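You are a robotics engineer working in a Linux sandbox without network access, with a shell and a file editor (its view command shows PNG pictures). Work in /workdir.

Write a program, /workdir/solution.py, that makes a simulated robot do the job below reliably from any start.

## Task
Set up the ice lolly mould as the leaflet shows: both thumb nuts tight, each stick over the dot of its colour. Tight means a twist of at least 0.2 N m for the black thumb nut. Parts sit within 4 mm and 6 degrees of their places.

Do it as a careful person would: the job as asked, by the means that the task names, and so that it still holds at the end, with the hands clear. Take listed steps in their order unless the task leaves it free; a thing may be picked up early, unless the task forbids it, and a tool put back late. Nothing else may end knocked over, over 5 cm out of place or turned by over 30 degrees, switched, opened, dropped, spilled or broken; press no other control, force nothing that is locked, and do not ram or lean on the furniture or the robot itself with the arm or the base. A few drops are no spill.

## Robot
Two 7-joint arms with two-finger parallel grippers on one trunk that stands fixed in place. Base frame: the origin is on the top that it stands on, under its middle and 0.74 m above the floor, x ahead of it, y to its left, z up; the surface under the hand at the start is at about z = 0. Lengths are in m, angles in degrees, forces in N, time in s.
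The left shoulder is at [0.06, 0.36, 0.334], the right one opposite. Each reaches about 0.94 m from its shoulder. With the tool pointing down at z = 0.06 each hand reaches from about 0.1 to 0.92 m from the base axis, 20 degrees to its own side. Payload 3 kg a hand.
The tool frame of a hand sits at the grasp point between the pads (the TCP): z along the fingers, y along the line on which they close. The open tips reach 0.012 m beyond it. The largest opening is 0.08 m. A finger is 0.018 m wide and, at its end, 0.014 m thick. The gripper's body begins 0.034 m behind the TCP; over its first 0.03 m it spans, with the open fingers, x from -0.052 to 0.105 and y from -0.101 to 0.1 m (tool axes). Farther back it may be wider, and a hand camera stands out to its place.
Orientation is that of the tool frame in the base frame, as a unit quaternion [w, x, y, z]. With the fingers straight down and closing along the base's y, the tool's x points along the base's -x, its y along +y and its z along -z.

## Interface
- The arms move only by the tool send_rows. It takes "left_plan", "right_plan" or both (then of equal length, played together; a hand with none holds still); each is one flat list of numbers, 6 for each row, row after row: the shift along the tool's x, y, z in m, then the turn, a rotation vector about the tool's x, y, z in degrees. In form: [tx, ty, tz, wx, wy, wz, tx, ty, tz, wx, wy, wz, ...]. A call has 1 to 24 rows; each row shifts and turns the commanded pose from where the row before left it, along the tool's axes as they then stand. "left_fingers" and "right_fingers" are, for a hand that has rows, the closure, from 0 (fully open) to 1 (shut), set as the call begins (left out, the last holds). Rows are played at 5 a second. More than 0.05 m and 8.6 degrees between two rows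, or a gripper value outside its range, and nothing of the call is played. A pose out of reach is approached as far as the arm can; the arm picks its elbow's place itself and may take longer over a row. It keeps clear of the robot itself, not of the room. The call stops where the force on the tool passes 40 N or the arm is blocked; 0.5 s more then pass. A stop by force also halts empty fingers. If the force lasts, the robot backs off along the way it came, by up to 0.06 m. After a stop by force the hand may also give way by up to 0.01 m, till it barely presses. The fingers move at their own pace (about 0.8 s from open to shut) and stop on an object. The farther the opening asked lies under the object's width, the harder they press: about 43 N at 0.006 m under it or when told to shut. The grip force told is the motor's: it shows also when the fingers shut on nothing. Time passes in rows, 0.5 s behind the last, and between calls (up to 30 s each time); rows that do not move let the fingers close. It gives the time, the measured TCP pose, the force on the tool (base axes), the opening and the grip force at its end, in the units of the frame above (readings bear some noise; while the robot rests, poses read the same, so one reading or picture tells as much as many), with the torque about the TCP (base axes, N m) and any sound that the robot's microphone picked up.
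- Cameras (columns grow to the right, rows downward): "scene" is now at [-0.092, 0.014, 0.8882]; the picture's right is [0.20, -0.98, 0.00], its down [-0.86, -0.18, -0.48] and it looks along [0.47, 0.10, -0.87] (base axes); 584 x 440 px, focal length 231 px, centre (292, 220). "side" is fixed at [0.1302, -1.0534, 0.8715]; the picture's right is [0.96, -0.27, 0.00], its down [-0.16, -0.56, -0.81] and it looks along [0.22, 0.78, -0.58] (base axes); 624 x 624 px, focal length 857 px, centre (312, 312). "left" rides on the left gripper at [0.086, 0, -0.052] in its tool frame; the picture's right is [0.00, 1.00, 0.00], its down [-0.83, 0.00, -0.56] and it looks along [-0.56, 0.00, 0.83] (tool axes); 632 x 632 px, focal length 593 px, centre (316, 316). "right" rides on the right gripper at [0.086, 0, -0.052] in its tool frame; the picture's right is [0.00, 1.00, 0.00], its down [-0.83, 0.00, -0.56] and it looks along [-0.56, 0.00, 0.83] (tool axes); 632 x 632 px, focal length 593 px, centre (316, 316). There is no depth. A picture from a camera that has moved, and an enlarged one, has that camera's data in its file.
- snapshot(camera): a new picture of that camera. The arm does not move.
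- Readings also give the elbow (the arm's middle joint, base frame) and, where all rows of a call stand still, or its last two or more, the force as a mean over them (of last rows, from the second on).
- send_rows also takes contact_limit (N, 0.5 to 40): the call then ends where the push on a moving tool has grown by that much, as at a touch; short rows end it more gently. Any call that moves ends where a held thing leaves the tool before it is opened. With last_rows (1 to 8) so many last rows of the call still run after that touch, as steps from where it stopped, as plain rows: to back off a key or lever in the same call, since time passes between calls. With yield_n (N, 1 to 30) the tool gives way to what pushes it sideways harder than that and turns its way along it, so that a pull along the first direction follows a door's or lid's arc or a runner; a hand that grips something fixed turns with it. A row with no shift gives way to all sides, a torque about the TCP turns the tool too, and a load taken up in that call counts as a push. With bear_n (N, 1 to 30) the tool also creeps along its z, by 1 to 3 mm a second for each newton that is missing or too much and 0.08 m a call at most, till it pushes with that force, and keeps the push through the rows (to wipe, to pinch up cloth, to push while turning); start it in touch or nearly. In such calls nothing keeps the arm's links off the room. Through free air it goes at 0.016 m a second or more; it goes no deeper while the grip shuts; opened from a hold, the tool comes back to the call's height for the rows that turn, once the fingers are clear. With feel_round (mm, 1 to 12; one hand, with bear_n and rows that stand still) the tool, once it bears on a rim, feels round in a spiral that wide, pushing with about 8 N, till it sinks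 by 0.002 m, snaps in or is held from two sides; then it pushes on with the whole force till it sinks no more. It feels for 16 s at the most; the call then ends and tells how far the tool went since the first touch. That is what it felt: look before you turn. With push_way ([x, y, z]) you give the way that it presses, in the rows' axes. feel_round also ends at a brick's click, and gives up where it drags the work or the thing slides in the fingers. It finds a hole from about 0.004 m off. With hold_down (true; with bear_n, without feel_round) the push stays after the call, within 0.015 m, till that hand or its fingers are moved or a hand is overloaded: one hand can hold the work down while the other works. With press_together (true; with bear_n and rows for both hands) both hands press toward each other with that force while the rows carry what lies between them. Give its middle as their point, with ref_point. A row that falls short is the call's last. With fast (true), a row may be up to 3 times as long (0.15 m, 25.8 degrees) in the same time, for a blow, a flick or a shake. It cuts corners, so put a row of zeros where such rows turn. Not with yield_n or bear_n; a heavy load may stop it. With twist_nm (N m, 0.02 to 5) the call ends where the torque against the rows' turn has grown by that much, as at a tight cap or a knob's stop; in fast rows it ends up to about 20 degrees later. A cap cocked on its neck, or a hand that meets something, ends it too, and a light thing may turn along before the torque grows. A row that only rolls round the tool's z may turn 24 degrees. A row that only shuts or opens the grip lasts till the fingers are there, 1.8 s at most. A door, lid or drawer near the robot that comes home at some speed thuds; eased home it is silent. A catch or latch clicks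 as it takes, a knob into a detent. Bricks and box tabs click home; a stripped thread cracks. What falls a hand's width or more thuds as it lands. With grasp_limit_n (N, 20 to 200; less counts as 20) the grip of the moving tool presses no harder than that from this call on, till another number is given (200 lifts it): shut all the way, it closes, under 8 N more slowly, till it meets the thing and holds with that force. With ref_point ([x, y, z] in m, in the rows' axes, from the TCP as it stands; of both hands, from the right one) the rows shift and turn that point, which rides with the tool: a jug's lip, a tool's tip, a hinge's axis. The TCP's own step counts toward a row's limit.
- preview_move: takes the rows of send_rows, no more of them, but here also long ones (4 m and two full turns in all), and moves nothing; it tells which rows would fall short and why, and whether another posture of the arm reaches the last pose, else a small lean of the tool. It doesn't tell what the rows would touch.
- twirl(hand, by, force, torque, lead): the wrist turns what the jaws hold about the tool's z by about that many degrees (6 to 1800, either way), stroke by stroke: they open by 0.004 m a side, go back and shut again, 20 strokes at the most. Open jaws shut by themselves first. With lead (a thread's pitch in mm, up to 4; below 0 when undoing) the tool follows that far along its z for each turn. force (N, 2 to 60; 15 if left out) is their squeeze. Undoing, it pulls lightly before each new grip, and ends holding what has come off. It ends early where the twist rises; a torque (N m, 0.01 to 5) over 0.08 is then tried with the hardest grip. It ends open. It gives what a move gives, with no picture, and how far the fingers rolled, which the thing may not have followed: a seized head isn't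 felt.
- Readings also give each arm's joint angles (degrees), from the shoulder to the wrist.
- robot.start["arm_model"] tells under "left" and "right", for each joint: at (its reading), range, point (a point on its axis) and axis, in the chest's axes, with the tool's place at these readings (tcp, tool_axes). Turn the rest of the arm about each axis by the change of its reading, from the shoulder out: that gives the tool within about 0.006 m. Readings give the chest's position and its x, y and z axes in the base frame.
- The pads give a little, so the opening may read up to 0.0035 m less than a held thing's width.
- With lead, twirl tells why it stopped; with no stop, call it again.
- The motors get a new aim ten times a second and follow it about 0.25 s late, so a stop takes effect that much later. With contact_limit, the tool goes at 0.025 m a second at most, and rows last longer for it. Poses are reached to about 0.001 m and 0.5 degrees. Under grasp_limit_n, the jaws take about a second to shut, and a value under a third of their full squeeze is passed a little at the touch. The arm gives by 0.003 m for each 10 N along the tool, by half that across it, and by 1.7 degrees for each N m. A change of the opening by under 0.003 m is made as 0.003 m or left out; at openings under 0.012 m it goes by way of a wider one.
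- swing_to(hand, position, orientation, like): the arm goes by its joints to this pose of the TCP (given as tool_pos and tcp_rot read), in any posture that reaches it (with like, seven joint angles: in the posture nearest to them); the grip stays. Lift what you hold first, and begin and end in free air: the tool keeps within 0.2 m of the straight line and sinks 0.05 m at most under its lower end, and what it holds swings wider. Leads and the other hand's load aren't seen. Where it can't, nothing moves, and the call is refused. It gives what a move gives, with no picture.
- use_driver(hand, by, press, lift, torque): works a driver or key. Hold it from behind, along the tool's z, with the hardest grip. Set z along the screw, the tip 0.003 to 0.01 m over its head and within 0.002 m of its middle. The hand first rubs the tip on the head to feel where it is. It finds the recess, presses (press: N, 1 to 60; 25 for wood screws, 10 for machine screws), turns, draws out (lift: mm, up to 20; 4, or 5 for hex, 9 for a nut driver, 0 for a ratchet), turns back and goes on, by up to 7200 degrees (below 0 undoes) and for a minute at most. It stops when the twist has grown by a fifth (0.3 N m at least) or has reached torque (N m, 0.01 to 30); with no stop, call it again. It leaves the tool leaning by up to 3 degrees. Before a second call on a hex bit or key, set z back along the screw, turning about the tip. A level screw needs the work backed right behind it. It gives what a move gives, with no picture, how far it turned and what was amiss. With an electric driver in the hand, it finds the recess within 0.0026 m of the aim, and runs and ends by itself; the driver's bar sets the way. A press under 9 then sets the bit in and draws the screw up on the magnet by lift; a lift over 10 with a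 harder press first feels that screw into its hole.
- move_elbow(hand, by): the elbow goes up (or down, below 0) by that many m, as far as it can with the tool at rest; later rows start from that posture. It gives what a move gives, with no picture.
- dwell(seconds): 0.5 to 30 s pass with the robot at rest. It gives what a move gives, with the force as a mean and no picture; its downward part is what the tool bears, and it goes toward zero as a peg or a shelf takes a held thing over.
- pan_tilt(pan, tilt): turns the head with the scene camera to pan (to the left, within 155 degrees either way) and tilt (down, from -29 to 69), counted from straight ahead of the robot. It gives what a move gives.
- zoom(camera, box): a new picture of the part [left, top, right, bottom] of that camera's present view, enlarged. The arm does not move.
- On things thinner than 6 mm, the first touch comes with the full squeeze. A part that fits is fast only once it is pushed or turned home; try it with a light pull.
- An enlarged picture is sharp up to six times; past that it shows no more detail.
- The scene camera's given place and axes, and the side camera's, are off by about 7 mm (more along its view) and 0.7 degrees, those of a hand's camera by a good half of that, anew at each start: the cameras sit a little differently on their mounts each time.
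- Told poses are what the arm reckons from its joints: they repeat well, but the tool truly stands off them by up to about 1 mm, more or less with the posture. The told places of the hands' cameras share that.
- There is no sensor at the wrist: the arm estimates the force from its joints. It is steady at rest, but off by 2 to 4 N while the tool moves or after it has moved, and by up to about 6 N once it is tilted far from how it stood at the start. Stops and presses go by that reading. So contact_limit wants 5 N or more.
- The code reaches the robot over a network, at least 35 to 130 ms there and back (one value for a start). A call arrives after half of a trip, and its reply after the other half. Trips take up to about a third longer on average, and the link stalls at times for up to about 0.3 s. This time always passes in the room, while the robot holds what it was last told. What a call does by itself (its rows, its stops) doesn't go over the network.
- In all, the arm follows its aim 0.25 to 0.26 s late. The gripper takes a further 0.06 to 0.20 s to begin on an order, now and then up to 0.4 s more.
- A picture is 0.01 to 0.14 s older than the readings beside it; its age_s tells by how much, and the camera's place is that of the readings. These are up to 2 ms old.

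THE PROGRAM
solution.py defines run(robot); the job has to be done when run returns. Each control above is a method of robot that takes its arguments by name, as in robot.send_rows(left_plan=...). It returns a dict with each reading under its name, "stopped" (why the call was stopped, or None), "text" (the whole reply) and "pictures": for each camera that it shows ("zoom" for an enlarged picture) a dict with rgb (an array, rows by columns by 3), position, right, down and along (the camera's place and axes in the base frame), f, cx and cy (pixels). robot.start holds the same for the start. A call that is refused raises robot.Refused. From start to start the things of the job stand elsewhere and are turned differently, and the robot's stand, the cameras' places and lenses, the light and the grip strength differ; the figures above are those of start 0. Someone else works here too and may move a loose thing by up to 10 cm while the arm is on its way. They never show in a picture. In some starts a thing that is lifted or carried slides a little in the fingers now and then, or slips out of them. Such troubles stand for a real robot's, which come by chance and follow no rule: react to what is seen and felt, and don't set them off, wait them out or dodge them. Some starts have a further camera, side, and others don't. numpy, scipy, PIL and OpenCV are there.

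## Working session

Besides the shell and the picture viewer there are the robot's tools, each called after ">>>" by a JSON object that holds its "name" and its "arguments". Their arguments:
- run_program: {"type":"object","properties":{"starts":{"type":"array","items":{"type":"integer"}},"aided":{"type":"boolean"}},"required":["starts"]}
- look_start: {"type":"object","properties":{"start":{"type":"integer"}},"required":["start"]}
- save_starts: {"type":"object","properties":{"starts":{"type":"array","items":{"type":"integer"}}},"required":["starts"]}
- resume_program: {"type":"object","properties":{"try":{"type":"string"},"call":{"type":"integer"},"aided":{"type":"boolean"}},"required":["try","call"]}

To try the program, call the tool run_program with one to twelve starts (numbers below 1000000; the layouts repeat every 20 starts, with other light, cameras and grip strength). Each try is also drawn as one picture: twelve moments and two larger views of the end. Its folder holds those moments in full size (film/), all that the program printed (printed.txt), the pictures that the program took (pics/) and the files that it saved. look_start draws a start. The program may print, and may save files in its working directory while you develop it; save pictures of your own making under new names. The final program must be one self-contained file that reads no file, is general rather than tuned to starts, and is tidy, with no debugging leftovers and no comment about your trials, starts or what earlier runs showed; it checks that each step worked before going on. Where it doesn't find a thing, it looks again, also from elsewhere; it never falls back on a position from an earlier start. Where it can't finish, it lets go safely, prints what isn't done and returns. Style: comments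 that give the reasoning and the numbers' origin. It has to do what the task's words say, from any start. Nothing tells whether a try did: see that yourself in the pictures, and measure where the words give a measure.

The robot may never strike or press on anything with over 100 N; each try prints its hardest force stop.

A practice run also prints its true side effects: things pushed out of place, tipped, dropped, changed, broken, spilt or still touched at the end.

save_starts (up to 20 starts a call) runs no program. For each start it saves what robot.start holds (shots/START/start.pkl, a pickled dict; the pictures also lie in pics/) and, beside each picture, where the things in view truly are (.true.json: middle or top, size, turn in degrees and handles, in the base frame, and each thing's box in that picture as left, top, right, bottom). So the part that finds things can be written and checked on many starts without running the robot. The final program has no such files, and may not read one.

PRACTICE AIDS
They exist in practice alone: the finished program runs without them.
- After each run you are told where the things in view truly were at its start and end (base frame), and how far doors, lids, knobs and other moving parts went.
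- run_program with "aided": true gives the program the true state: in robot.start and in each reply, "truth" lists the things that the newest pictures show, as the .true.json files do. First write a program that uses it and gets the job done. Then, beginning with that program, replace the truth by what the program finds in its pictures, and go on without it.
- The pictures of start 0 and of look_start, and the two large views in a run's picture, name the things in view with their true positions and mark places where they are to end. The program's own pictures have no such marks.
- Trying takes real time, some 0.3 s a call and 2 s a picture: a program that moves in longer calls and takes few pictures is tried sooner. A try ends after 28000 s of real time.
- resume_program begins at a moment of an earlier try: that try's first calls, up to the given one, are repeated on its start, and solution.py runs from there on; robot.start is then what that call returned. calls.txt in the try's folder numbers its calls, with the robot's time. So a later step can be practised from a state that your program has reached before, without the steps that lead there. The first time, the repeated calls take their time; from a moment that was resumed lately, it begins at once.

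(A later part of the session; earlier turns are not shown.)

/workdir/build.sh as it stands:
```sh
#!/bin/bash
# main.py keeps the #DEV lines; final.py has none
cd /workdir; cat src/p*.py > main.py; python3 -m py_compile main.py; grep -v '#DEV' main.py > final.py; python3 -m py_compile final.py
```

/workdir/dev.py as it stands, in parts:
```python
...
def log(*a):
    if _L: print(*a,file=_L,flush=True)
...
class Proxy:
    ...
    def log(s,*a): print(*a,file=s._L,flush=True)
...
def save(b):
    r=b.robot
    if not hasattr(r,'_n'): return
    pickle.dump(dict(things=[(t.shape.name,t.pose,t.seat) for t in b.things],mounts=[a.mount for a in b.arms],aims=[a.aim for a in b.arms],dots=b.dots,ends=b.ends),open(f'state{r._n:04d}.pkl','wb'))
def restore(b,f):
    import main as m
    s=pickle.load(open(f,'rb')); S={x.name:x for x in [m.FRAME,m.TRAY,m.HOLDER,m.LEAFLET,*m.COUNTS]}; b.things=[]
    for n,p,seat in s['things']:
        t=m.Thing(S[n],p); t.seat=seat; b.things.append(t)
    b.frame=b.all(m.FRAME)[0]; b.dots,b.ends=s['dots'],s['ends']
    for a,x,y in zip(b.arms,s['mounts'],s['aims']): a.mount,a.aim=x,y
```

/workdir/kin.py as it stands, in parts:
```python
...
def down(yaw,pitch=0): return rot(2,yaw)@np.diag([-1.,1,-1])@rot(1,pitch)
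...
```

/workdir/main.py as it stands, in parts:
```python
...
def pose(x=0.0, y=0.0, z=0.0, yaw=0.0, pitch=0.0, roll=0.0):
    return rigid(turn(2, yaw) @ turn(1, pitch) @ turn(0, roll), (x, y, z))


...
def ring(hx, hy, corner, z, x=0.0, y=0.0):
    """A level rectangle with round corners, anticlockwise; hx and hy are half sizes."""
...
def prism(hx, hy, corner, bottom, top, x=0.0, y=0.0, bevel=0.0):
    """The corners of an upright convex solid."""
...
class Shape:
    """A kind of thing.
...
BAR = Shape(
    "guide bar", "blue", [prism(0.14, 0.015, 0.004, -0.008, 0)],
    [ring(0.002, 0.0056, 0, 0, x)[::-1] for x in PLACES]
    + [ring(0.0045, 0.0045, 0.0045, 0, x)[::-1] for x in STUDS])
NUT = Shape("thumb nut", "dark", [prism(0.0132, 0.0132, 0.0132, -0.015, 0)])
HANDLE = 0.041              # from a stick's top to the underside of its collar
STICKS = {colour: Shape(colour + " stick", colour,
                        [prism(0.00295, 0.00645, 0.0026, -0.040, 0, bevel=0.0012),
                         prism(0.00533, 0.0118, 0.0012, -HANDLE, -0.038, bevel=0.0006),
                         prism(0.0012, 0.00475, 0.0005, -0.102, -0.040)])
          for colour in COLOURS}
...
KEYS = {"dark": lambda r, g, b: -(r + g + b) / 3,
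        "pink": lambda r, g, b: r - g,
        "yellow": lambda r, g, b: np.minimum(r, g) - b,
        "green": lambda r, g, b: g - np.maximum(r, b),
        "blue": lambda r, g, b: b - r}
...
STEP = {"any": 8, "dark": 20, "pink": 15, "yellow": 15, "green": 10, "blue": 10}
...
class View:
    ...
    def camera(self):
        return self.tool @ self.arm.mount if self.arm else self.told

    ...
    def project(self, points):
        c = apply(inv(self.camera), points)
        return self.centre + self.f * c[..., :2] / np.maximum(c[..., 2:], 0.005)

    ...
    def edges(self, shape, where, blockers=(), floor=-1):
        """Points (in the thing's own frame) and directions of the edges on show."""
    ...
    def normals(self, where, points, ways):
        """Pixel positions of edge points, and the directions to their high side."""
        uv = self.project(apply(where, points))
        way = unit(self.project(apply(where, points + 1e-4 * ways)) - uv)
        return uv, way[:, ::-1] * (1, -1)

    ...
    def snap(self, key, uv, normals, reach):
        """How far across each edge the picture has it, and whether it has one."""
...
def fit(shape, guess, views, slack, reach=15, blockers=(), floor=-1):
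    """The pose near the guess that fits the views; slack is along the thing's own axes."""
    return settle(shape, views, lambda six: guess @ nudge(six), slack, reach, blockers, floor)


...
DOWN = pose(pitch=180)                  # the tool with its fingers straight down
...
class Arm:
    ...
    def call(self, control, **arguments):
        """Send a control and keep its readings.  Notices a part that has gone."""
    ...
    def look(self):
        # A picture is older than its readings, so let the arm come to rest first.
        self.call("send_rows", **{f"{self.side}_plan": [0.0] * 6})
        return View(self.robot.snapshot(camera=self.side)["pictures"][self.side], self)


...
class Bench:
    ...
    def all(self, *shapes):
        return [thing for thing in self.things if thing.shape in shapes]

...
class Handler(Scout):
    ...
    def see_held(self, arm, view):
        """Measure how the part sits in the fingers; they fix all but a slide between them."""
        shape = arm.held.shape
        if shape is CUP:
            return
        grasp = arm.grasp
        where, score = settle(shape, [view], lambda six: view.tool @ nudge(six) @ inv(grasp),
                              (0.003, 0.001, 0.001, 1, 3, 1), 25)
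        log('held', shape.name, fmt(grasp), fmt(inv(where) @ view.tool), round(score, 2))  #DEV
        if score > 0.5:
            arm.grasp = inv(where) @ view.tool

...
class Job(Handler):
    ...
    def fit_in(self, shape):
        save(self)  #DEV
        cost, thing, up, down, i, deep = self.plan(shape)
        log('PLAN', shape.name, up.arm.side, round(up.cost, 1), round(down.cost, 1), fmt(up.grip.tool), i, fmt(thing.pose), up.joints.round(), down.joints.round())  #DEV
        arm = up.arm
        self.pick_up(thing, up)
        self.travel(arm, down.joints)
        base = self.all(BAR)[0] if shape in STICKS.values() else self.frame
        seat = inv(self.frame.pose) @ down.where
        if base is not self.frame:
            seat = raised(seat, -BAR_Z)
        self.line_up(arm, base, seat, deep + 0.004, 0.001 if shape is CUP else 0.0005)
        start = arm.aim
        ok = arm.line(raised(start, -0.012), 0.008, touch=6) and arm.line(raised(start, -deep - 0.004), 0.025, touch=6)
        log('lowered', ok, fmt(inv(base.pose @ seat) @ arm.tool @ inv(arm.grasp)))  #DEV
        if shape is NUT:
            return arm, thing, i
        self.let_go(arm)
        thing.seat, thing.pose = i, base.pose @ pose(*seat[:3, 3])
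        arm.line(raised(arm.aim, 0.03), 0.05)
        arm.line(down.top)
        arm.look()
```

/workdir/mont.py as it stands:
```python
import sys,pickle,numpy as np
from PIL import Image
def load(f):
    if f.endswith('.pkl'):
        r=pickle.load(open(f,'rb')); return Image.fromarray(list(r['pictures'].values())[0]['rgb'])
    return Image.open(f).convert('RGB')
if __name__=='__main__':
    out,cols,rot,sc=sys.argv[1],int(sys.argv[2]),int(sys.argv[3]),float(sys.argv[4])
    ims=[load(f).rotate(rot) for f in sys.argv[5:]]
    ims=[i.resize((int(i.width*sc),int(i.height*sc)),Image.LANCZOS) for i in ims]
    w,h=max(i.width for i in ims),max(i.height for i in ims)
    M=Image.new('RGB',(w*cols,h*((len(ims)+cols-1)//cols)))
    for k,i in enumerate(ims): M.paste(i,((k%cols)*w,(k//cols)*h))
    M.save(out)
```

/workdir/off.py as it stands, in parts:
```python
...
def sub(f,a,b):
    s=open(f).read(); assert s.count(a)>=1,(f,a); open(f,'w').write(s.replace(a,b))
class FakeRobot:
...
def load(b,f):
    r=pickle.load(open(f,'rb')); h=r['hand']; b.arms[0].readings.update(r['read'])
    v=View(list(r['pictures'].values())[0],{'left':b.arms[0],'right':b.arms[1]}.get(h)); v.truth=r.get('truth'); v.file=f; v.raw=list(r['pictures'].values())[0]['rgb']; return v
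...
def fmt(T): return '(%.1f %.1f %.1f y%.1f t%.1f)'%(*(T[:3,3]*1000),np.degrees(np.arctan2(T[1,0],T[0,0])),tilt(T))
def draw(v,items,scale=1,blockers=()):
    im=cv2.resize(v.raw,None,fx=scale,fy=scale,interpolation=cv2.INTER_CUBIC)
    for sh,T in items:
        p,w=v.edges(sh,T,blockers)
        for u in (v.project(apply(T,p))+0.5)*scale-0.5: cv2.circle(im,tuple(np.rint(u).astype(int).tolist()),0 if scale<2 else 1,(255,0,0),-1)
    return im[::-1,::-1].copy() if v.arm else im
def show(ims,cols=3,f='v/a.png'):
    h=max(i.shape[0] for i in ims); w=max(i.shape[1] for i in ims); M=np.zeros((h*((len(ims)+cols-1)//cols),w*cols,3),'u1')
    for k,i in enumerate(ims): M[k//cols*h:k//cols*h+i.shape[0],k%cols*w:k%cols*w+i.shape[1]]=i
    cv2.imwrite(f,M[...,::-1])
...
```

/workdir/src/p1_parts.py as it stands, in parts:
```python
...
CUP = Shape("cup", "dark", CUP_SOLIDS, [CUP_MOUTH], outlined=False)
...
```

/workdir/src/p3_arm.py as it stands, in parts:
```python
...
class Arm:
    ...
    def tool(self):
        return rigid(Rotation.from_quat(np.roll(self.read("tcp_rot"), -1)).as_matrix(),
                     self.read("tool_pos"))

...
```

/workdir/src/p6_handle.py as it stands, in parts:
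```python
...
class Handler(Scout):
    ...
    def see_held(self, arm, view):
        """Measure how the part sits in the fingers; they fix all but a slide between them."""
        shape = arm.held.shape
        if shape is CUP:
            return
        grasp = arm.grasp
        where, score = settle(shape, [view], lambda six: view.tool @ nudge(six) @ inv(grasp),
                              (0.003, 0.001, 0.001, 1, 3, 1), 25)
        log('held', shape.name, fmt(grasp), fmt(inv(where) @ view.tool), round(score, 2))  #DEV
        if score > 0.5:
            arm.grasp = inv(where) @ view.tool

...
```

>>> {"name": "resume_program", "arguments": {"try": "011_start7", "call": 75, "aided": true}}

```text
start 7: the program ran to its end; ended at 247 s after 98 calls; force stops 0; side effects: none; picture: runs/013_start7/film.png
truly, at the start (base frame, m): lolly mould frame middle [0.297, 0.0, 0.056], turned -93.0 degrees; lolly mould cup middle [0.15, 0.147, 0.041], turned -176.0 degrees; lolly stick middle [0.37, -0.268, 0.055], turned -89.0 degrees; lolly mould cup middle [0.16, 0.046, 0.041], turned -25.0 degrees; lolly stick middle [0.449, -0.207, 0.055], turned -89.0 degrees; lolly mould cup middle [0.472, 0.004, 0.041], turned -3.0 degrees; lolly stick middle [0.371, -0.328, 0.055], turned -89.0 degrees; lolly mould cup middle [0.468, 0.522, 0.041], turned 36.0 degrees; lolly stick middle [0.45, -0.267, 0.055], turned -89.0 degrees; lolly mould cup middle [0.509, 0.289, 0.041], turned -169.0 degrees; lolly stick middle [0.451, -0.327, 0.055], turned -89.0 degrees; lolly mould cup middle [0.441, -0.072, 0.041], turned 7.0 degrees; lolly stick middle [0.369, -0.208, 0.055], turned -89.0 degrees; stick guide bar middle [0.352, -0.391, 0.034], turned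 1.0 degrees; black thumb nut middle [0.265, -0.222, 0.028], turned -89.0 degrees; black thumb nut middle [0.266, -0.302, 0.028], turned -89.0 degrees
truly, at the end (base frame, m): lolly mould frame middle [0.297, 0.0, 0.056], turned -93.0 degrees; lolly mould cup middle [0.15, 0.147, 0.041], turned -176.0 degrees; lolly stick middle [0.37, -0.268, 0.055], turned -89.0 degrees; lolly mould cup middle [0.16, 0.046, 0.041], turned -25.0 degrees; lolly stick middle [0.449, -0.207, 0.055], turned -89.0 degrees; lolly mould cup middle [0.472, 0.004, 0.041], turned -3.0 degrees; lolly stick middle [0.371, -0.328, 0.055], turned -89.0 degrees; lolly mould cup middle [0.291, -0.09, 0.05], turned 87.0 degrees; lolly stick middle [0.45, -0.267, 0.055], turned -89.0 degrees; lolly mould cup middle [0.294, -0.054, 0.05], turned -93.0 degrees; lolly stick middle [0.451, -0.327, 0.055], turned -89.0 degrees; lolly mould cup middle [0.441, -0.072, 0.041], turned 7.0 degrees; lolly stick middle [0.369, -0.208, 0.055], turned -89.0 degrees; stick guide bar middle [0.297, 0.0, 0.095], turned 87.0 degrees; black thumb nut middle [0.5, -0.114, 0.008], turned 61.0 degrees; black thumb nut middle [0.266, -0.302, 0.028], turned -89.0 degrees
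```

```bash
cd /workdir && sed -n '/PLAN guide/,$p' runs/013_start7/log.txt | grep -v snapshot | sed 's/ q\[.*\] !!/ !!/; s/ q\[[-0-9, ]*\]$//' | cut -c1-420
```

```text
PLAN guide bar right 1.8 1.0 (60.0 0.0 4.5 y180.0 t180.0) 0 (352.1 -390.3 37.6 y0.7 t0.0) [ 15. -15. -22. 164. -11.  31.   2.] [ 58.   5.   2. 140.  -0.  34. -26.]
  #25 165.0 (43) send_rows r {'grasp_limit_n': 200, 'fingers': 0.425} p[0.2853, -0.7498, 0.4321] F[0.5, -0.5, -0.5] g0.0461/0.0
  #26 167.9 (45) swing_to l  p[0.5361, 0.3583, 0.3316] F[0.3, -0.8, 2.0] g0.0539/0.1
  #27 170.6 (47) swing_to l  p[0.2852, 0.7499, 0.4325] F[1.8, -0.3, -1.3] g0.0539/0.1
  #28 173.4 (49) swing_to r  p[0.412, -0.3892, 0.162] F[-0.1, 0.1, -0.1] g0.0461/0.1
  #29 174.2 (49) send_rows r  p[0.4121, -0.3894, 0.1622] F[-0.1, 0.2, -0.1] g0.0461/0.0
see guide bar (352.1 -390.3 37.6 y0.7 t0.0) (352.0 -390.5 37.9 y0.7 t0.0) 1.0 True
  #31 175.6 (51) send_rows r  p[0.4117, -0.39, 0.0771] F[0.0, 0.7, 1.2] g0.0461/0.1
  #32 176.4 (51) send_rows r  p[0.4121, -0.39, 0.0771] F[0.1, 0.7, 0.7] g0.0461/0.0
see guide bar (352.0 -390.5 37.9 y0.7 t0.0) (351.9 -390.7 37.6 y0.7 t0.1) 0.93 True
  #34 178.7 (53) send_rows r {'contact_limit': 8} p[0.4119, -0.3902, 0.0422] F[0.3, 0.5, -0.1] g0.0461/0.1
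  #35 179.8 (54) send_rows r {'grasp_limit_n': 200, 'fingers': 1.0} p[0.4119, -0.3901, 0.0422] F[0.3, 0.4, -0.5] g0.0296/39.8
  #36 181.0 (56) send_rows r  p[0.4119, -0.3901, 0.072] F[-0.3, -0.1, -1.4] g0.0296/40.0
  #37 182.5 (58) send_rows r  p[0.4118, -0.3902, 0.1628] F[0.0, 0.2, -0.9] g0.0296/39.0
  #38 185.2 (62) swing_to r  p[0.3009, 0.0595, 0.1639] F[-0.3, 1.8, -1.5] g0.0296/40.0
  #39 186.7 (63) send_rows r  p[0.301, 0.0595, 0.1638] F[-0.3, 1.8, -1.5] g0.0296/40.0
held guide bar (60.0 -0.1 4.5 y180.0 t179.8) (60.0 -0.2 4.3 y180.0 t179.7) 0.74
base frame (297.2 0.0 -0.2 y86.5 t0.0) (297.2 0.0 -0.2 y86.5 t0.0) 0.0
miss [ 0.14  0.47 36.89]
  #41 188.0 (66) send_rows r  p[0.3008, 0.0595, 0.1266] F[0.0, 1.6, -0.1] g0.0296/39.8
  #42 188.8 (67) send_rows r  p[0.3009, 0.0595, 0.127] F[0.0, 1.6, 0.0] g0.0296/39.6
held guide bar (60.0 -0.2 4.3 y180.0 t179.7) (59.9 -0.1 4.3 y180.0 t179.4) 0.79
base frame (297.2 0.0 -0.2 y86.5 t0.0) (296.5 0.1 -0.1 y86.7 t0.0) 0.97
miss [0.88 0.5  0.46]
  #44 189.7 (68) send_rows r  p[0.3006, 0.0604, 0.1268] F[-0.3, 1.1, 0.4] g0.0296/39.9
  #45 190.4 (69) send_rows r  p[0.3006, 0.0604, 0.1269] F[-0.3, 1.1, 0.4] g0.0296/39.7
held guide bar (59.9 -0.1 4.3 y180.0 t179.4) (59.9 -0.1 4.3 y180.0 t179.3) 0.77
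base frame (296.5 0.1 -0.1 y86.7 t0.0) (296.4 0.1 0.1 y86.7 t0.0) 0.97
miss [0.71 0.47 0.88]
  #47 191.3 (71) send_rows r  p[0.2997, 0.0604, 0.1276] F[0.3, 1.1, 0.2] g0.0296/39.8
  #48 192.1 (72) send_rows r  p[0.2997, 0.0604, 0.1275] F[0.2, 1.1, 0.2] g0.0296/40.2
held guide bar (59.9 -0.1 4.3 y180.0 t179.3) (59.9 -0.1 4.3 y180.0 t179.3) 0.79
base frame (296.4 0.1 0.1 y86.7 t0.0) (296.6 0.1 -0.1 y86.7 t0.0) 1.0
miss [0.8  0.42 1.1 ]
  #50 193.0 (74) send_rows r  p[0.2997, 0.0594, 0.1273] F[0.3, 2.0, -0.3] g0.0296/40.2
  #51 193.7 (74) send_rows r  p[0.2999, 0.0596, 0.1274] F[0.2, 2.0, -0.4] g0.0296/39.9
held guide bar (59.9 -0.1 4.3 y180.0 t179.3) (59.9 -0.1 4.3 y180.0 t179.4) 0.77
base frame (296.6 0.1 -0.1 y86.7 t0.0) (296.6 0.1 0.0 y86.7 t0.0) 0.97
miss [0.66 0.35 0.89]
  #53 194.6 (76) send_rows r  p[0.3006, 0.0595, 0.127] F[-0.6, 1.3, -0.6] g0.0296/39.7
  #54 196.7 (80) send_rows r {'contact_limit': 6} p[0.3001, 0.0603, 0.1153] F[-0.9, -0.2, -0.7] g0.0296/40.4
  #55 198.2 (82) send_rows r {'contact_limit': 6} p[0.3005, 0.06, 0.1058] F[-1.5, 0.5, 1.7] g0.0296/40.1 !! stopped in row 3 (right hand): the force on the tool changed by as much as was asked; the commanded pose now lies on the row's line, as far along as the tool got
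lowered False (-0.0 -0.6 3.1 y0.3 t0.6)
  #56 199.2 (83) send_rows r {'grasp_limit_n': 200, 'fingers': 0.512} p[0.3006, 0.0599, 0.1057] F[-0.8, 0.2, 0.2] g0.0397/0.1
  #57 200.3 (84) send_rows r  p[0.3004, 0.0601, 0.1357] F[0.3, 0.0, -0.7] g0.0397/0.1
  #58 201.1 (85) send_rows r  p[0.3011, 0.0595, 0.1629] F[-0.4, 1.0, -2.3] g0.0397/0.1
  #59 201.8 (85) send_rows r  p[0.3011, 0.0602, 0.1632] F[-0.2, 1.5, -2.1] g0.0397/0.0
TRUTH [([0.297, 0.0, 0.099], 87.0, 2, [0.091, 0.108])]
PLAN thumb nut left 0.0 0.0 (0.0 0.0 -1.0 y30.0 t180.0) 0 (265.0 -221.3 34.9 y-0.2 t0.0) [ 72.  24.  -1. 112.   1.  44. -80.] [  67.   12.   -2.  130.    1.   38. -119.]
  #61 207.6 (94) send_rows l {'grasp_limit_n': 200, 'fingers': 0.475} p[0.2848, 0.7491, 0.4324] F[0.7, 2.0, -1.0] g0.0418/0.0
  #62 210.2 (96) swing_to r  p[0.5503, -0.3608, 0.2962] F[-1.5, 2.6, -0.4] g0.0397/0.1
  #63 212.8 (97) swing_to r  p[0.2847, -0.7497, 0.4332] F[0.7, 1.5, 0.5] g0.0397/0.1
  #64 215.4 (99) swing_to l  p[0.5534, 0.3127, 0.3915] F[0.1, 0.1, 1.9] g0.0418/0.1
  #65 218.2 (101) swing_to l  p[0.2646, -0.2217, 0.1639] F[0.2, 1.2, 0.7] g0.0418/0.1
  #66 219.0 (102) send_rows l  p[0.265, -0.2214, 0.1641] F[0.2, 1.2, 0.6] g0.0418/0.0
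see thumb nut (265.0 -221.3 34.9 y-0.2 t0.0) (264.6 -221.7 36.2 y1.2 t0.0) 0.69 True
  #68 220.4 (103) send_rows l  p[0.2651, -0.2214, 0.071] F[0.3, 0.8, -0.1] g0.0418/0.0
  #69 221.2 (104) send_rows l  p[0.2647, -0.2218, 0.0706] F[0.5, -0.8, -0.5] g0.0418/0.0
see thumb nut (264.6 -221.7 36.2 y1.2 t0.0) (266.4 -221.1 37.0 y-2.0 t0.0) 0.63 True
  #71 223.2 (106) send_rows l {'contact_limit': 8} p[0.2667, -0.221, 0.036] F[-1.1, -0.7, 1.2] g0.0418/0.2
  #72 224.2 (107) send_rows l {'grasp_limit_n': 200, 'fingers': 1.0} p[0.2665, -0.221, 0.0359] F[-1.2, -0.3, 1.4] g0.0246/40.4
  #73 225.5 (109) send_rows l  p[0.2668, -0.2207, 0.0664] F[0.3, 0.9, -0.1] g0.0246/39.5
  #74 226.9 (111) send_rows l  p[0.2656, -0.2203, 0.1639] F[0.5, 1.6, 2.7] g0.0246/40.0
  #75 228.5 (113) swing_to l  p[0.2893, -0.1258, 0.1651] F[-0.2, 2.0, -1.3] g0.0246/40.3
  #76 229.3 (113) send_rows l  p[0.2892, -0.1259, 0.1651] F[-0.2, 1.9, -1.2] g0.0246/40.0
held thumb nut (0.0 0.1 -1.1 y30.0 t179.8) (4.3 2.7 -2.2 y30.2 t178.0) 0.94
base frame (296.6 0.1 0.0 y86.7 t0.0) (297.7 0.4 1.2 y85.6 t0.3) 0.67
miss [ 3.95  1.27 35.86]
  #78 230.6 (116) send_rows l  p[0.2932, -0.1249, 0.1293] F[1.2, -0.6, 1.0] g0.0246/40.5
  #79 231.3 (116) send_rows l  p[0.2932, -0.1247, 0.1294] F[1.3, -0.6, 1.0] g0.0246/40.6
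held thumb nut (4.3 2.7 -2.2 y30.2 t178.0) (4.1 2.7 -2.4 y30.4 t177.0) 0.53
base frame (297.7 0.4 1.2 y85.6 t0.3) (297.7 0.8 0.7 y86.3 t0.2) 0.71
miss [1.55 0.27 0.94]
  #81 232.2 (118) send_rows l  p[0.295, -0.1249, 0.1284] F[-0.2, -1.9, 1.1] g0.0246/40.3
  #82 233.0 (119) send_rows l  p[0.295, -0.1251, 0.1289] F[0.4, -1.6, 0.5] g0.0246/40.6
held thumb nut (4.1 2.7 -2.4 y30.4 t177.0) (4.0 2.6 -2.6 y30.5 t176.0) 0.41
base frame (297.7 0.8 0.7 y86.3 t0.2) (297.9 0.0 0.7 y86.1 t0.2) 0.72
miss [0.31 0.3  0.33]
  #84 234.5 (121) send_rows l {'contact_limit': 6} p[0.2949, -0.1253, 0.1265] F[0.9, -0.2, 0.9] g0.0246/39.9 !! stopped in row 4 (left hand): the force on the tool changed by as much as was asked; the commanded pose now lies on the row's line, as far along as the tool got
lowered False (0.1 0.2 5.9 y0.1 t0.1)
  #85 235.2 (123) send_rows l  p[0.2949, -0.1253, 0.1265] F[1.0, -0.2, 0.7] g0.0246/39.9
TRUTH [([0.292, -0.125, 0.118], -120.0, 3, [0.11, 0.127]), ([0.266, -0.302, 0.028], -89.0, 0, [0.02, 0.035])]
  #87 236.2 (124) send_rows l {'grasp_limit_n': 200, 'fingers': 0.562} p[0.2949, -0.1253, 0.1264] F[1.1, -0.3, 0.5] g0.0348/0.0
  #88 237.0 (125) send_rows l  p[0.2949, -0.1253, 0.1265] F[1.0, -0.3, 0.6] g0.0348/0.1
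TRUTH [([0.5, -0.114, 0.008], 61.0, 0, [0.0, 0.015]), ([0.266, -0.302, 0.028], -89.0, 0, [0.02, 0.035])]
  #90 240.3 (128) twirl l {'by': 360, 'force': 15, 'torque': 0.3, 'lead': 1.25} p[0.295, -0.1253, 0.1264] F[1.0, -0.3, 0.6] g0.0/31.0 !! fingers rolled: 0.0 strokes: 0 stopped: the jaws are shut, and hold nothing
  #91 241.1 (129) send_rows l  p[0.295, -0.1253, 0.1264] F[1.1, -0.3, 0.5] g0.0/31.7
TRUTH [([0.5, -0.114, 0.008], 61.0, 0, [0.0, 0.015]), ([0.266, -0.302, 0.028], -89.0, 0, [0.02, 0.035])]
TRUTH [([0.297, 0.0, 0.056], -93.0, 0, [0.0, 0.111])]
  #93 243.2 (131) twirl l {'by': 360, 'force': 15, 'torque': 0.3, 'lead': 1.25} p[0.295, -0.1253, 0.1264] F[1.1, -0.3, 0.6] g0.0/30.9 !! fingers rolled: 0.0 strokes: 0 stopped: the jaws are shut, and hold nothing
  #94 244.0 (131) send_rows l  p[0.295, -0.1253, 0.1264] F[1.0, -0.3, 0.5] g0.0/31.9
TRUTH [([0.5, -0.114, 0.008], 61.0, 0, [0.0, 0.015]), ([0.266, -0.302, 0.028], -89.0, 0, [0.02, 0.035])]
TRUTH [([0.297, 0.0, 0.056], -93.0, 0, [0.0, 0.111])]
  #96 246.1 (133) twirl l {'by': 360, 'force': 15, 'torque': 0.3, 'lead': 1.25} p[0.295, -0.1253, 0.1264] F[1.1, -0.3, 0.6] g0.0/30.6 !! fingers rolled: 0.0 strokes: 0 stopped: the jaws are shut, and hold nothing
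  #97 246.9 (134) send_rows l  p[0.295, -0.1253, 0.1264] F[1.0, -0.3, 0.6] g0.0/31.0
TRUTH [([0.5, -0.114, 0.008], 61.0, 0, [0.0, 0.015]), ([0.266, -0.302, 0.028], -89.0, 0, [0.02, 0.035])]
TRUTH [([0.297, 0.0, 0.056], -93.0, 0, [0.0, 0.111])]
```

```bash
cd /workdir && export OMP_NUM_THREADS=1 && cat >> off.py <<'E'
import dev
def at(run,n):
    """job state as last saved before call n, and the view of call n"""
    run=glob.glob(f'runs/{run:03d}_*')[0] if isinstance(run,int) else run
    b=Job(FakeRobot(run)); dev.restore(b,[f for f in sorted(glob.glob(run+'/state*')) if int(f[-8:-4])<=n][-1])
    return b,load(b,glob.glob(f'{run}/snap{n:04d}_*')[0])
E
python3 mont.py v/a.png 4 180 0.65 runs/013_start7/snap00{40,43,60,67,70,77,80,17}*
```

```text
(no output)
```

View /workdir/v/a.png

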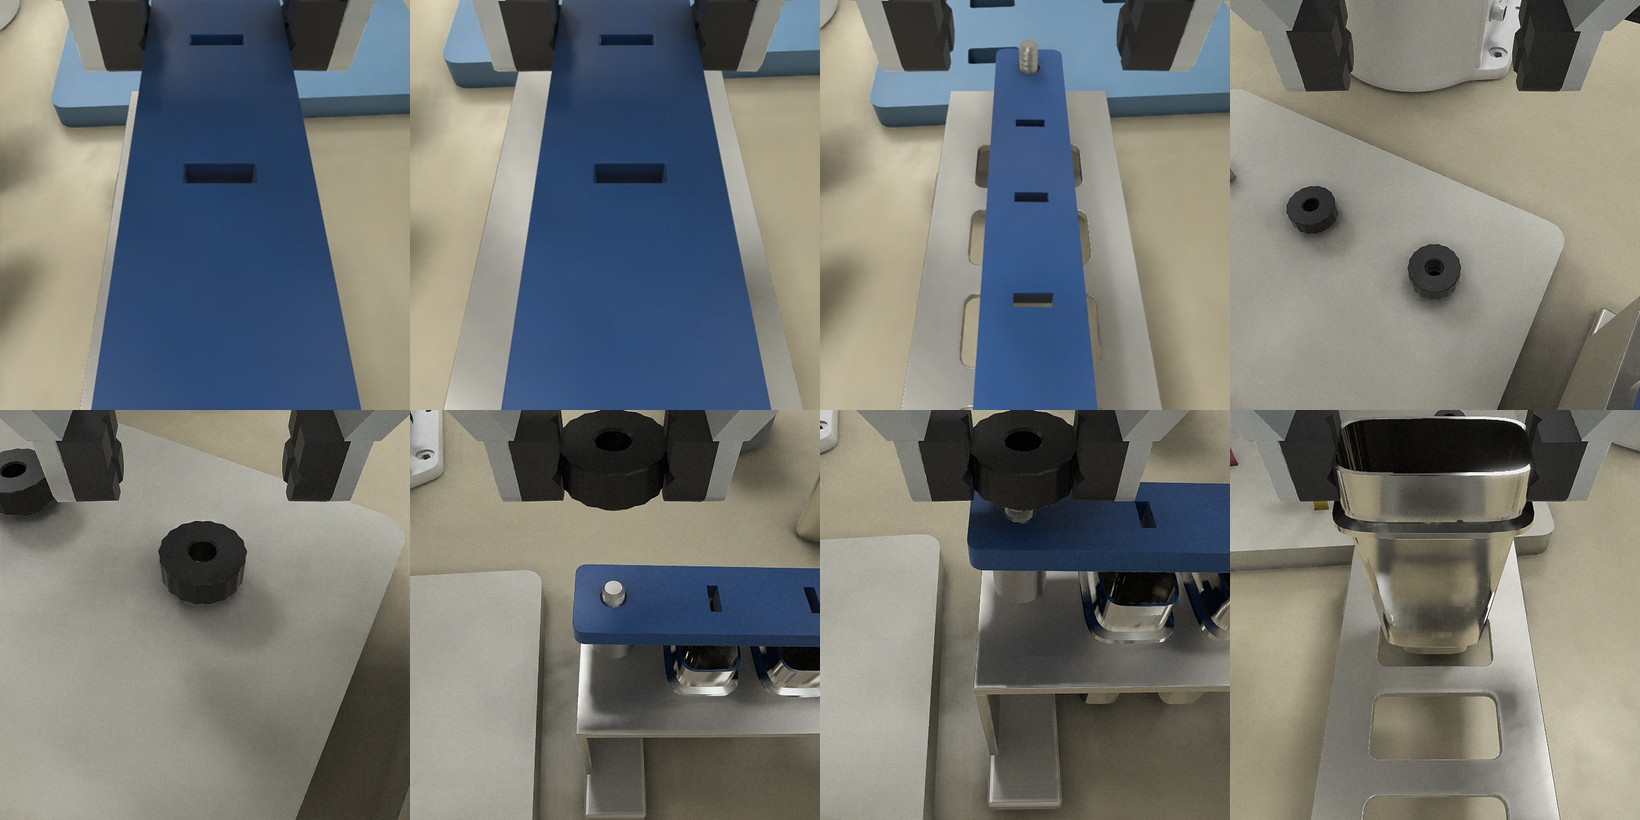

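```bash
cd /workdir && export OMP_NUM_THREADS=1
cat > t6.py <<'E'
from off import *
KEYS['black']=lambda r,g,b:-40*np.log((r+g+b)/3+8); STEP['black']=8
ims=[]
for R,H in ((.0132,.015),(.0132,.0145),(.0132,.014)):
  N=Shape('n','black',[prism(R,R,R,-H,0)],[ring(.0045,.0045,.0045,0)])
  for n in (67,70,77,80):
    b,v=at(13,n)
    g=pose(.265,-.222,.02+H) if n<75 else v.tool@inv(pose(.0015,.001,.016-H,30)@DOWN@pose(yaw=180))
    w,s=fit(N,g,[v],(.005,.005,.0001,0,0,0),10); p,ws=v.edges(N,w); uv,nn=v.normals(w,p,ws); a,seen=v.snap('black',uv,nn,6); a=a*norm(v.camera[:3,3]-w[:3,3])/v.f*1000
    r=norm(p[:,:2],axis=1)
    print(R,H,n,fmt(w),fmt(inv(v.tool)@w),round(s,2),np.round([np.median(a[k&seen]) if (k&seen).any() else 9 for k in (r<.006,(r>.01)&(p[:,2]>-1e-4),p[:,2]<-H+1e-4,(p[:,2]<-1e-4)&(p[:,2]>-H+1e-4))],2))
    if H==.015:
        v.raw=(255*(v.raw/255)**.5).astype('u1'); im=draw(v,[(N,w)],2)[::-1,::-1]; c=(v.project(w[:3,3])*2).astype(int); im=np.pad(im,((200,200),(200,200),(0,0))); ims.append(im[c[1]-30:c[1]+330,c[0]:c[0]+400][::-1,::-1])
show(ims,4)
E
python3 t6.py
```

```text
0.0132 0.015 67 (264.1 -222.0 35.0 y0.0 t0.0) (-1.5 -0.5 129.1 y29.7 t179.7) 0.7 [-0.43 -0.04  1.03 -0.21]
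0.0132 0.015 70 (264.8 -222.0 35.1 y0.0 t0.0) (0.0 0.3 35.5 y30.9 t179.9) 0.55 [ 0.23 -0.16  0.94 -0.23]
0.0132 0.015 77 (285.9 -125.9 164.2 y-33.4 t0.1) (-3.3 0.2 0.9 y30.0 t180.0) 0.29 [ 0.24 -0.15  9.    9.  ]
0.0132 0.015 80 (289.7 -124.6 128.5 y-34.0 t1.8) (-3.4 0.2 1.0 y30.0 t180.0) 0.32 [ 0.32 -0.11  9.    9.  ]
0.0132 0.0145 67 (263.8 -222.2 34.5 y0.0 t0.0) (-1.9 -0.5 129.6 y29.7 t179.7) 0.72 [-0.46  0.02  0.74 -0.25]
0.0132 0.0145 70 (264.3 -222.4 34.6 y0.0 t0.0) (-0.6 0.3 36.0 y30.9 t179.9) 0.45 [ 0.24 -0.18  0.83 -0.32]
0.0132 0.0145 77 (285.5 -125.8 163.6 y-33.4 t0.1) (-3.7 0.2 1.5 y30.0 t180.0) 0.28 [ 0.13 -0.5   9.    9.  ]
0.0132 0.0145 80 (289.5 -124.6 128.0 y-34.0 t1.8) (-3.7 0.2 1.5 y30.0 t180.0) 0.29 [ 0.15 -0.5  -0.    9.  ]
0.0132 0.014 67 (263.5 -222.5 34.0 y0.0 t0.0) (-2.2 -0.4 130.1 y29.7 t179.7) 0.7 [-0.53  0.05  0.45 -0.36]
0.0132 0.014 70 (263.8 -222.8 34.1 y0.0 t0.0) (-1.2 0.5 36.5 y30.9 t179.9) 0.43 [ 0.23 -0.19  0.67 -0.33]
0.0132 0.014 77 (284.9 -125.8 163.1 y-33.4 t0.1) (-4.3 0.2 2.0 y30.0 t180.0) 0.34 [ 0.11 -0.69  9.    9.  ]
0.0132 0.014 80 (288.8 -124.6 127.5 y-34.0 t1.8) (-4.4 0.2 2.0 y30.0 t180.0) 0.33 [ 0.12 -0.7  -0.53  9.  ]
```

View /workdir/v/a.png

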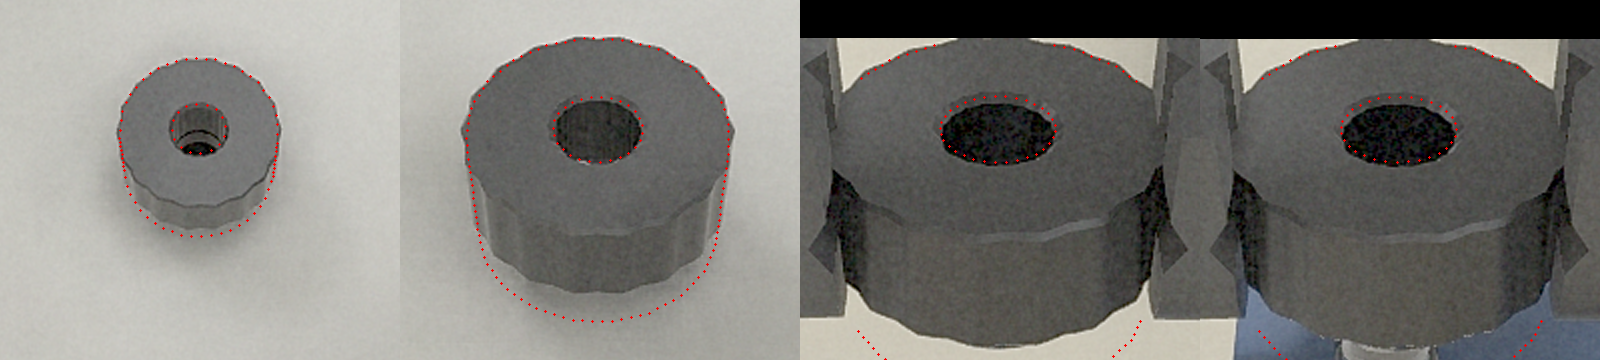

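```bash
cd /workdir && export OMP_NUM_THREADS=1 && sed -i 's/((.0132,.015),(.0132,.0145),(.0132,.014))/((.0133,.0105),(.0133,.011))/; s/,\[ring(.0045,.0045,.0045,0)\])/)/; s/\.02+H/.035/; s/\.016-H/.001/; s/pose(.0015,.001/pose(-.0015,-.001/; s/N=Shape(.n.,.black./N=Shape("n","dark"/; s/v.snap(.black./v.snap("dark"/; s/H==.015/H==.011/' t6.py && python3 t6.py; python3 - <<'E'
from off import sub
sub('src/p1_parts.py','[prism(0.0132, 0.0132, 0.0132, -0.015, 0)])','''[prism(0.0133, 0.0133, 0.0133, -0.0105, 0),
                                  prism(0.007, 0.007, 0.007, -0.015, -0.0105)])''')
sub('src/p6_handle.py','(0.003, 0.001, 0.001, 1, 3, 1), 25)','(0.003, 0.0005, 0.001, 1, 3, 1), 15)')
sub('src/p7_job.py','''base = self.all(BAR)[0] if shape in STICKS.values() else self.frame''','''base = self.all(BAR)[0] if shape in STICKS.values() else self.frame''')
E
./build.sh; head -3 runs/013_start7/calls.txt; tail -1 runs/013_start7/calls.txt; cat > solution.py <<'E'
import sys,pickle,traceback,glob
sys.path.insert(0,'/workdir')
from main import *
import dev
def run(robot):
    robot=dev.Proxy(robot); b=Job(robot)
    dev.restore(b,sorted(glob.glob('/workdir/runs/013_start7/state*'))[-1])
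    def tr(): log('TRUTH',[(t['name'][-3:],t['centre'],t['yaw'],t['tilt'],t['foot_top_z']) for t in robot.truth if t['name'].endswith(('nut','bar','frame')) and t['centre'][2]>.04])
    robot.tag='nut'; arm,th,i=b.fit_in(NUT); arm.look(); tr(); arm.held=None
    for k in range(7):
        r=arm.call('twirl',hand=arm.side,by=360,force=15,torque=0.3,lead=1.25); arm.look(); tr()
E
```

```text
0.0133 0.0105 67 (264.2 -222.0 35.0 y0.0 t0.0) (-1.4 -0.5 129.1 y29.7 t179.7) 0.77 [ 9.   -0.1   0.02 -0.21]
0.0133 0.0105 70 (264.6 -222.3 35.0 y0.0 t0.0) (-0.3 0.4 35.6 y30.9 t179.9) 0.83 [ 9.   -0.02  0.03 -0.23]
0.0133 0.0105 77 (291.0 -125.9 164.1 y-33.4 t0.1) (1.8 -0.1 1.0 y30.0 t180.0) 0.0 [9 9 9 9]
0.0133 0.0105 80 (289.5 -124.7 128.5 y-34.0 t1.8) (-3.7 0.3 1.0 y30.0 t180.0) 0.69 [ 9.   -0.01 -0.01  9.  ]
0.0133 0.011 67 (264.2 -222.0 35.0 y0.0 t0.0) (-1.4 -0.5 129.1 y29.7 t179.7) 0.82 [ 9.   -0.06  0.01 -0.22]
0.0133 0.011 70 (264.5 -222.3 35.0 y0.0 t0.0) (-0.3 0.3 35.6 y30.9 t179.9) 0.75 [ 9.    0.01  0.22 -0.24]
0.0133 0.011 77 (291.0 -125.9 164.1 y-33.4 t0.1) (1.8 -0.1 1.0 y30.0 t180.0) 0.0 [9 9 9 9]
0.0133 0.011 80 (295.0 -124.7 128.3 y-34.0 t1.8) (1.8 -0.1 1.0 y30.0 t180.0) 0.0 [9 9 9 9]
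1 1.8 s send_rows
2 2.7 s send_rows
3 6.1 s swing_to
173 246.9 s snapshot
```

```bash
cd /workdir && export OMP_NUM_THREADS=1 && python3 - <<'E'
from off import sub
sub('src/p1_parts.py','prism(0.0133, 0.0133, 0.0133, -0.0105, 0)','prism(0.0134, 0.0134, 0.0134, -0.0104, 0)')
sub('src/p1_parts.py','-0.015, -0.0105','-0.015, -0.0104')
sub('src/p6_handle.py','if shape is CUP:\n            return','if shape in (CUP, NUT):\n            return')
E
./build.sh
```

```text
(no output)
```

>>> {"name": "resume_program", "arguments": {"try": "013_start7", "call": 135, "aided": true}}

```text
start 7: the program crashed; ended at 227 s after 14 calls; force stops 0; side effects: none; picture: runs/014_start7/film.png
truly, at the start (base frame, m): lolly mould frame middle [0.297, 0.0, 0.056], turned -93.0 degrees; lolly mould cup middle [0.15, 0.147, 0.041], turned -176.0 degrees; lolly stick middle [0.37, -0.268, 0.055], turned -89.0 degrees; lolly mould cup middle [0.16, 0.046, 0.041], turned -25.0 degrees; lolly stick middle [0.449, -0.207, 0.055], turned -89.0 degrees; lolly mould cup middle [0.472, 0.004, 0.041], turned -3.0 degrees; lolly stick middle [0.371, -0.328, 0.055], turned -89.0 degrees; lolly mould cup middle [0.468, 0.522, 0.041], turned 36.0 degrees; lolly stick middle [0.45, -0.267, 0.055], turned -89.0 degrees; lolly mould cup middle [0.509, 0.289, 0.041], turned -169.0 degrees; lolly stick middle [0.451, -0.327, 0.055], turned -89.0 degrees; lolly mould cup middle [0.441, -0.072, 0.041], turned 7.0 degrees; lolly stick middle [0.369, -0.208, 0.055], turned -89.0 degrees; stick guide bar middle [0.352, -0.391, 0.034], turned 1.0 degrees; black thumb nut middle [0.265, -0.222, 0.028], turned -89.0 degrees; black thumb nut middle [0.266, -0.302, 0.028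], turned -89.0 degrees
truly, at the end (base frame, m): lolly mould frame middle [0.297, 0.0, 0.056], turned -93.0 degrees; lolly mould cup middle [0.15, 0.147, 0.041], turned -176.0 degrees; lolly stick middle [0.37, -0.268, 0.055], turned -89.0 degrees; lolly mould cup middle [0.16, 0.046, 0.041], turned -25.0 degrees; lolly stick middle [0.449, -0.207, 0.055], turned -89.0 degrees; lolly mould cup middle [0.472, 0.004, 0.041], turned -3.0 degrees; lolly stick middle [0.371, -0.328, 0.055], turned -89.0 degrees; lolly mould cup middle [0.291, -0.09, 0.05], turned 87.0 degrees; lolly stick middle [0.45, -0.267, 0.055], turned -89.0 degrees; lolly mould cup middle [0.294, -0.054, 0.05], turned -93.0 degrees; lolly stick middle [0.451, -0.327, 0.055], turned -89.0 degrees; lolly mould cup middle [0.441, -0.072, 0.041], turned 7.0 degrees; lolly stick middle [0.369, -0.208, 0.055], turned -89.0 degrees; stick guide bar middle [0.297, -0.001, 0.095], turned 87.0 degrees; black thumb nut middle [0.265, -0.221, 0.028], turned -77.0 degrees; black thumb nut middle [0.266, -0.302, 0.028], turned -89.0 degrees
Traceback (most recent call last):
  File "solution.py", line 9, in run
    robot.tag='nut'; arm,th,i=b.fit_in(NUT); arm.look(); tr(); arm.held=None
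                              ~~~~~~~~^^^^^
  File "/workdir/main.py", line 1301, in fit_in
    self.pick_up(thing, up)
    ~~~~~~~~~~~~^^^^^^^^^^^
  File "/workdir/main.py", line 1217, in pick_up
    arm.line(way.top)
    ~~~~~~~~^^^^^^^^^
  File "/workdir/main.py", line 655, in line
    reply = self.call("send_rows", **{f"{self.side}_plan": rows}, **limit)
  File "/workdir/main.py", line 627, in call
    raise Trouble(f"the {self.held.shape.name} slipped out of the fingers")
main.Trouble: the thumb nut slipped out of the fingers
```

```bash
cd /workdir && cat > lg <<'E'
#!/bin/bash
# lg RUN [from-pattern]
sed -n "/${2:-.}/,\$p" runs/$1*/log.txt | grep -v snapshot | sed 's/ q\[.*\] !!/ !!/; s/ q\[[-0-9, ]*\]$//; s/: the force on the tool changed by as much.*//; s/send_rows/rows/; s/grasp_limit_n/lim/' | cut -c1-${W:-330}
E
chmod +x lg; ./lg 014 | grep -v "rows l  p\|swing"
```

```text
PLAN thumb nut left 0.0 0.0 (0.0 0.0 -1.0 y30.0 t180.0) 0 (265.0 -221.3 34.9 y-0.2 t0.0) [ 72.  24.  -1. 112.   1.  44. -80.] [  67.   12.   -2.  130.    1.   38. -119.]
  #1 207.1 (8) rows l {'lim': 200, 'fingers': 0.475} p[0.2848, 0.7496, 0.4325] F[-0.3, 1.2, 0.1] g0.042/0.1
see thumb nut (265.0 -221.3 34.9 y-0.2 t0.0) (265.1 -221.8 35.7 y-1.9 t0.0) 0.87 True
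see thumb nut (265.1 -221.8 35.7 y-1.9 t0.0) (264.7 -221.9 35.4 y-2.0 t0.0) 0.84 True
  #11 223.7 (22) rows l {'contact_limit': 8} p[0.2653, -0.2222, 0.0347] F[-0.6, 1.8, 1.9] g0.042/0.0
  #12 224.7 (23) rows l {'lim': 200, 'fingers': 1.0} p[0.2653, -0.2221, 0.0347] F[-0.6, 1.6, 2.0] g0.0249/39.9
```

```bash
cd /workdir && ./lg 014 '#12'; sed -i 's/    robot.tag=.nut.; arm,th,i=b.fit_in(NUT); arm.look/    robot.tag="nut"\n    for _ in range(4):\n        try: arm,th,i=b.fit_in(NUT); break\n        except Trouble as e:\n            log("TROUBLE",e); b.arms[0].held=None\n    arm.look/' solution.py
```

```text
  #12 224.7 (23) rows l {'lim': 200, 'fingers': 1.0} p[0.2653, -0.2221, 0.0347] F[-0.6, 1.6, 2.0] g0.0249/39.9
  #13 225.9 (24) rows l  p[0.265, -0.2216, 0.0645] F[-0.9, 0.8, -0.7] g0.0249/39.5
  #14 227.1 (26) rows l  p[0.2653, -0.221, 0.164] F[-0.3, 1.2, -2.4] g0.0/23.4 !! stopped in row 4 (left hand): the held thing left the tool; the commanded pose is now the measured one
```

>>> {"name": "resume_program", "arguments": {"try": "013_start7", "call": 135, "aided": true}}

```text
start 7: the program ran to its end; ended at 442 s after 54 calls; force stops 0; side effects: none; picture: runs/015_start7/film.png
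truly, at the start (base frame, m): lolly mould frame middle [0.297, 0.0, 0.056], turned -93.0 degrees; lolly mould cup middle [0.15, 0.147, 0.041], turned -176.0 degrees; lolly stick middle [0.37, -0.268, 0.055], turned -89.0 degrees; lolly mould cup middle [0.16, 0.046, 0.041], turned -25.0 degrees; lolly stick middle [0.449, -0.207, 0.055], turned -89.0 degrees; lolly mould cup middle [0.472, 0.004, 0.041], turned -3.0 degrees; lolly stick middle [0.371, -0.328, 0.055], turned -89.0 degrees; lolly mould cup middle [0.468, 0.522, 0.041], turned 36.0 degrees; lolly stick middle [0.45, -0.267, 0.055], turned -89.0 degrees; lolly mould cup middle [0.509, 0.289, 0.041], turned -169.0 degrees; lolly stick middle [0.451, -0.327, 0.055], turned -89.0 degrees; lolly mould cup middle [0.441, -0.072, 0.041], turned 7.0 degrees; lolly stick middle [0.369, -0.208, 0.055], turned -89.0 degrees; stick guide bar middle [0.352, -0.391, 0.034], turned 1.0 degrees; black thumb nut middle [0.265, -0.222, 0.028], turned -89.0 degrees; black thumb nut middle [0.266, -0.302, 0.028], turned -89.0 degrees
truly, at the end (base frame, m): lolly mould frame middle [0.295, 0.0, 0.056], turned -94.0 degrees; lolly mould cup middle [0.15, 0.147, 0.041], turned -176.0 degrees; lolly stick middle [0.37, -0.268, 0.055], turned -89.0 degrees; lolly mould cup middle [0.16, 0.046, 0.041], turned -25.0 degrees; lolly stick middle [0.449, -0.207, 0.055], turned -89.0 degrees; lolly mould cup middle [0.472, 0.004, 0.041], turned -3.0 degrees; lolly stick middle [0.371, -0.328, 0.055], turned -89.0 degrees; lolly mould cup middle [0.289, -0.09, 0.05], turned 86.0 degrees; lolly stick middle [0.45, -0.267, 0.055], turned -89.0 degrees; lolly mould cup middle [0.292, -0.054, 0.05], turned -94.0 degrees; lolly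 stick middle [0.451, -0.327, 0.055], turned -89.0 degrees; lolly mould cup middle [0.441, -0.072, 0.041], turned 7.0 degrees; stick guide bar middle [0.296, 0.0, 0.095], turned 86.0 degrees; black thumb nut middle [0.287, -0.126, 0.107], turned 119.0 degrees; black thumb nut middle [0.266, -0.302, 0.028], turned -89.0 degrees; stick board middle [0.351, -0.301, 0.015], turned -89.0 degrees
```

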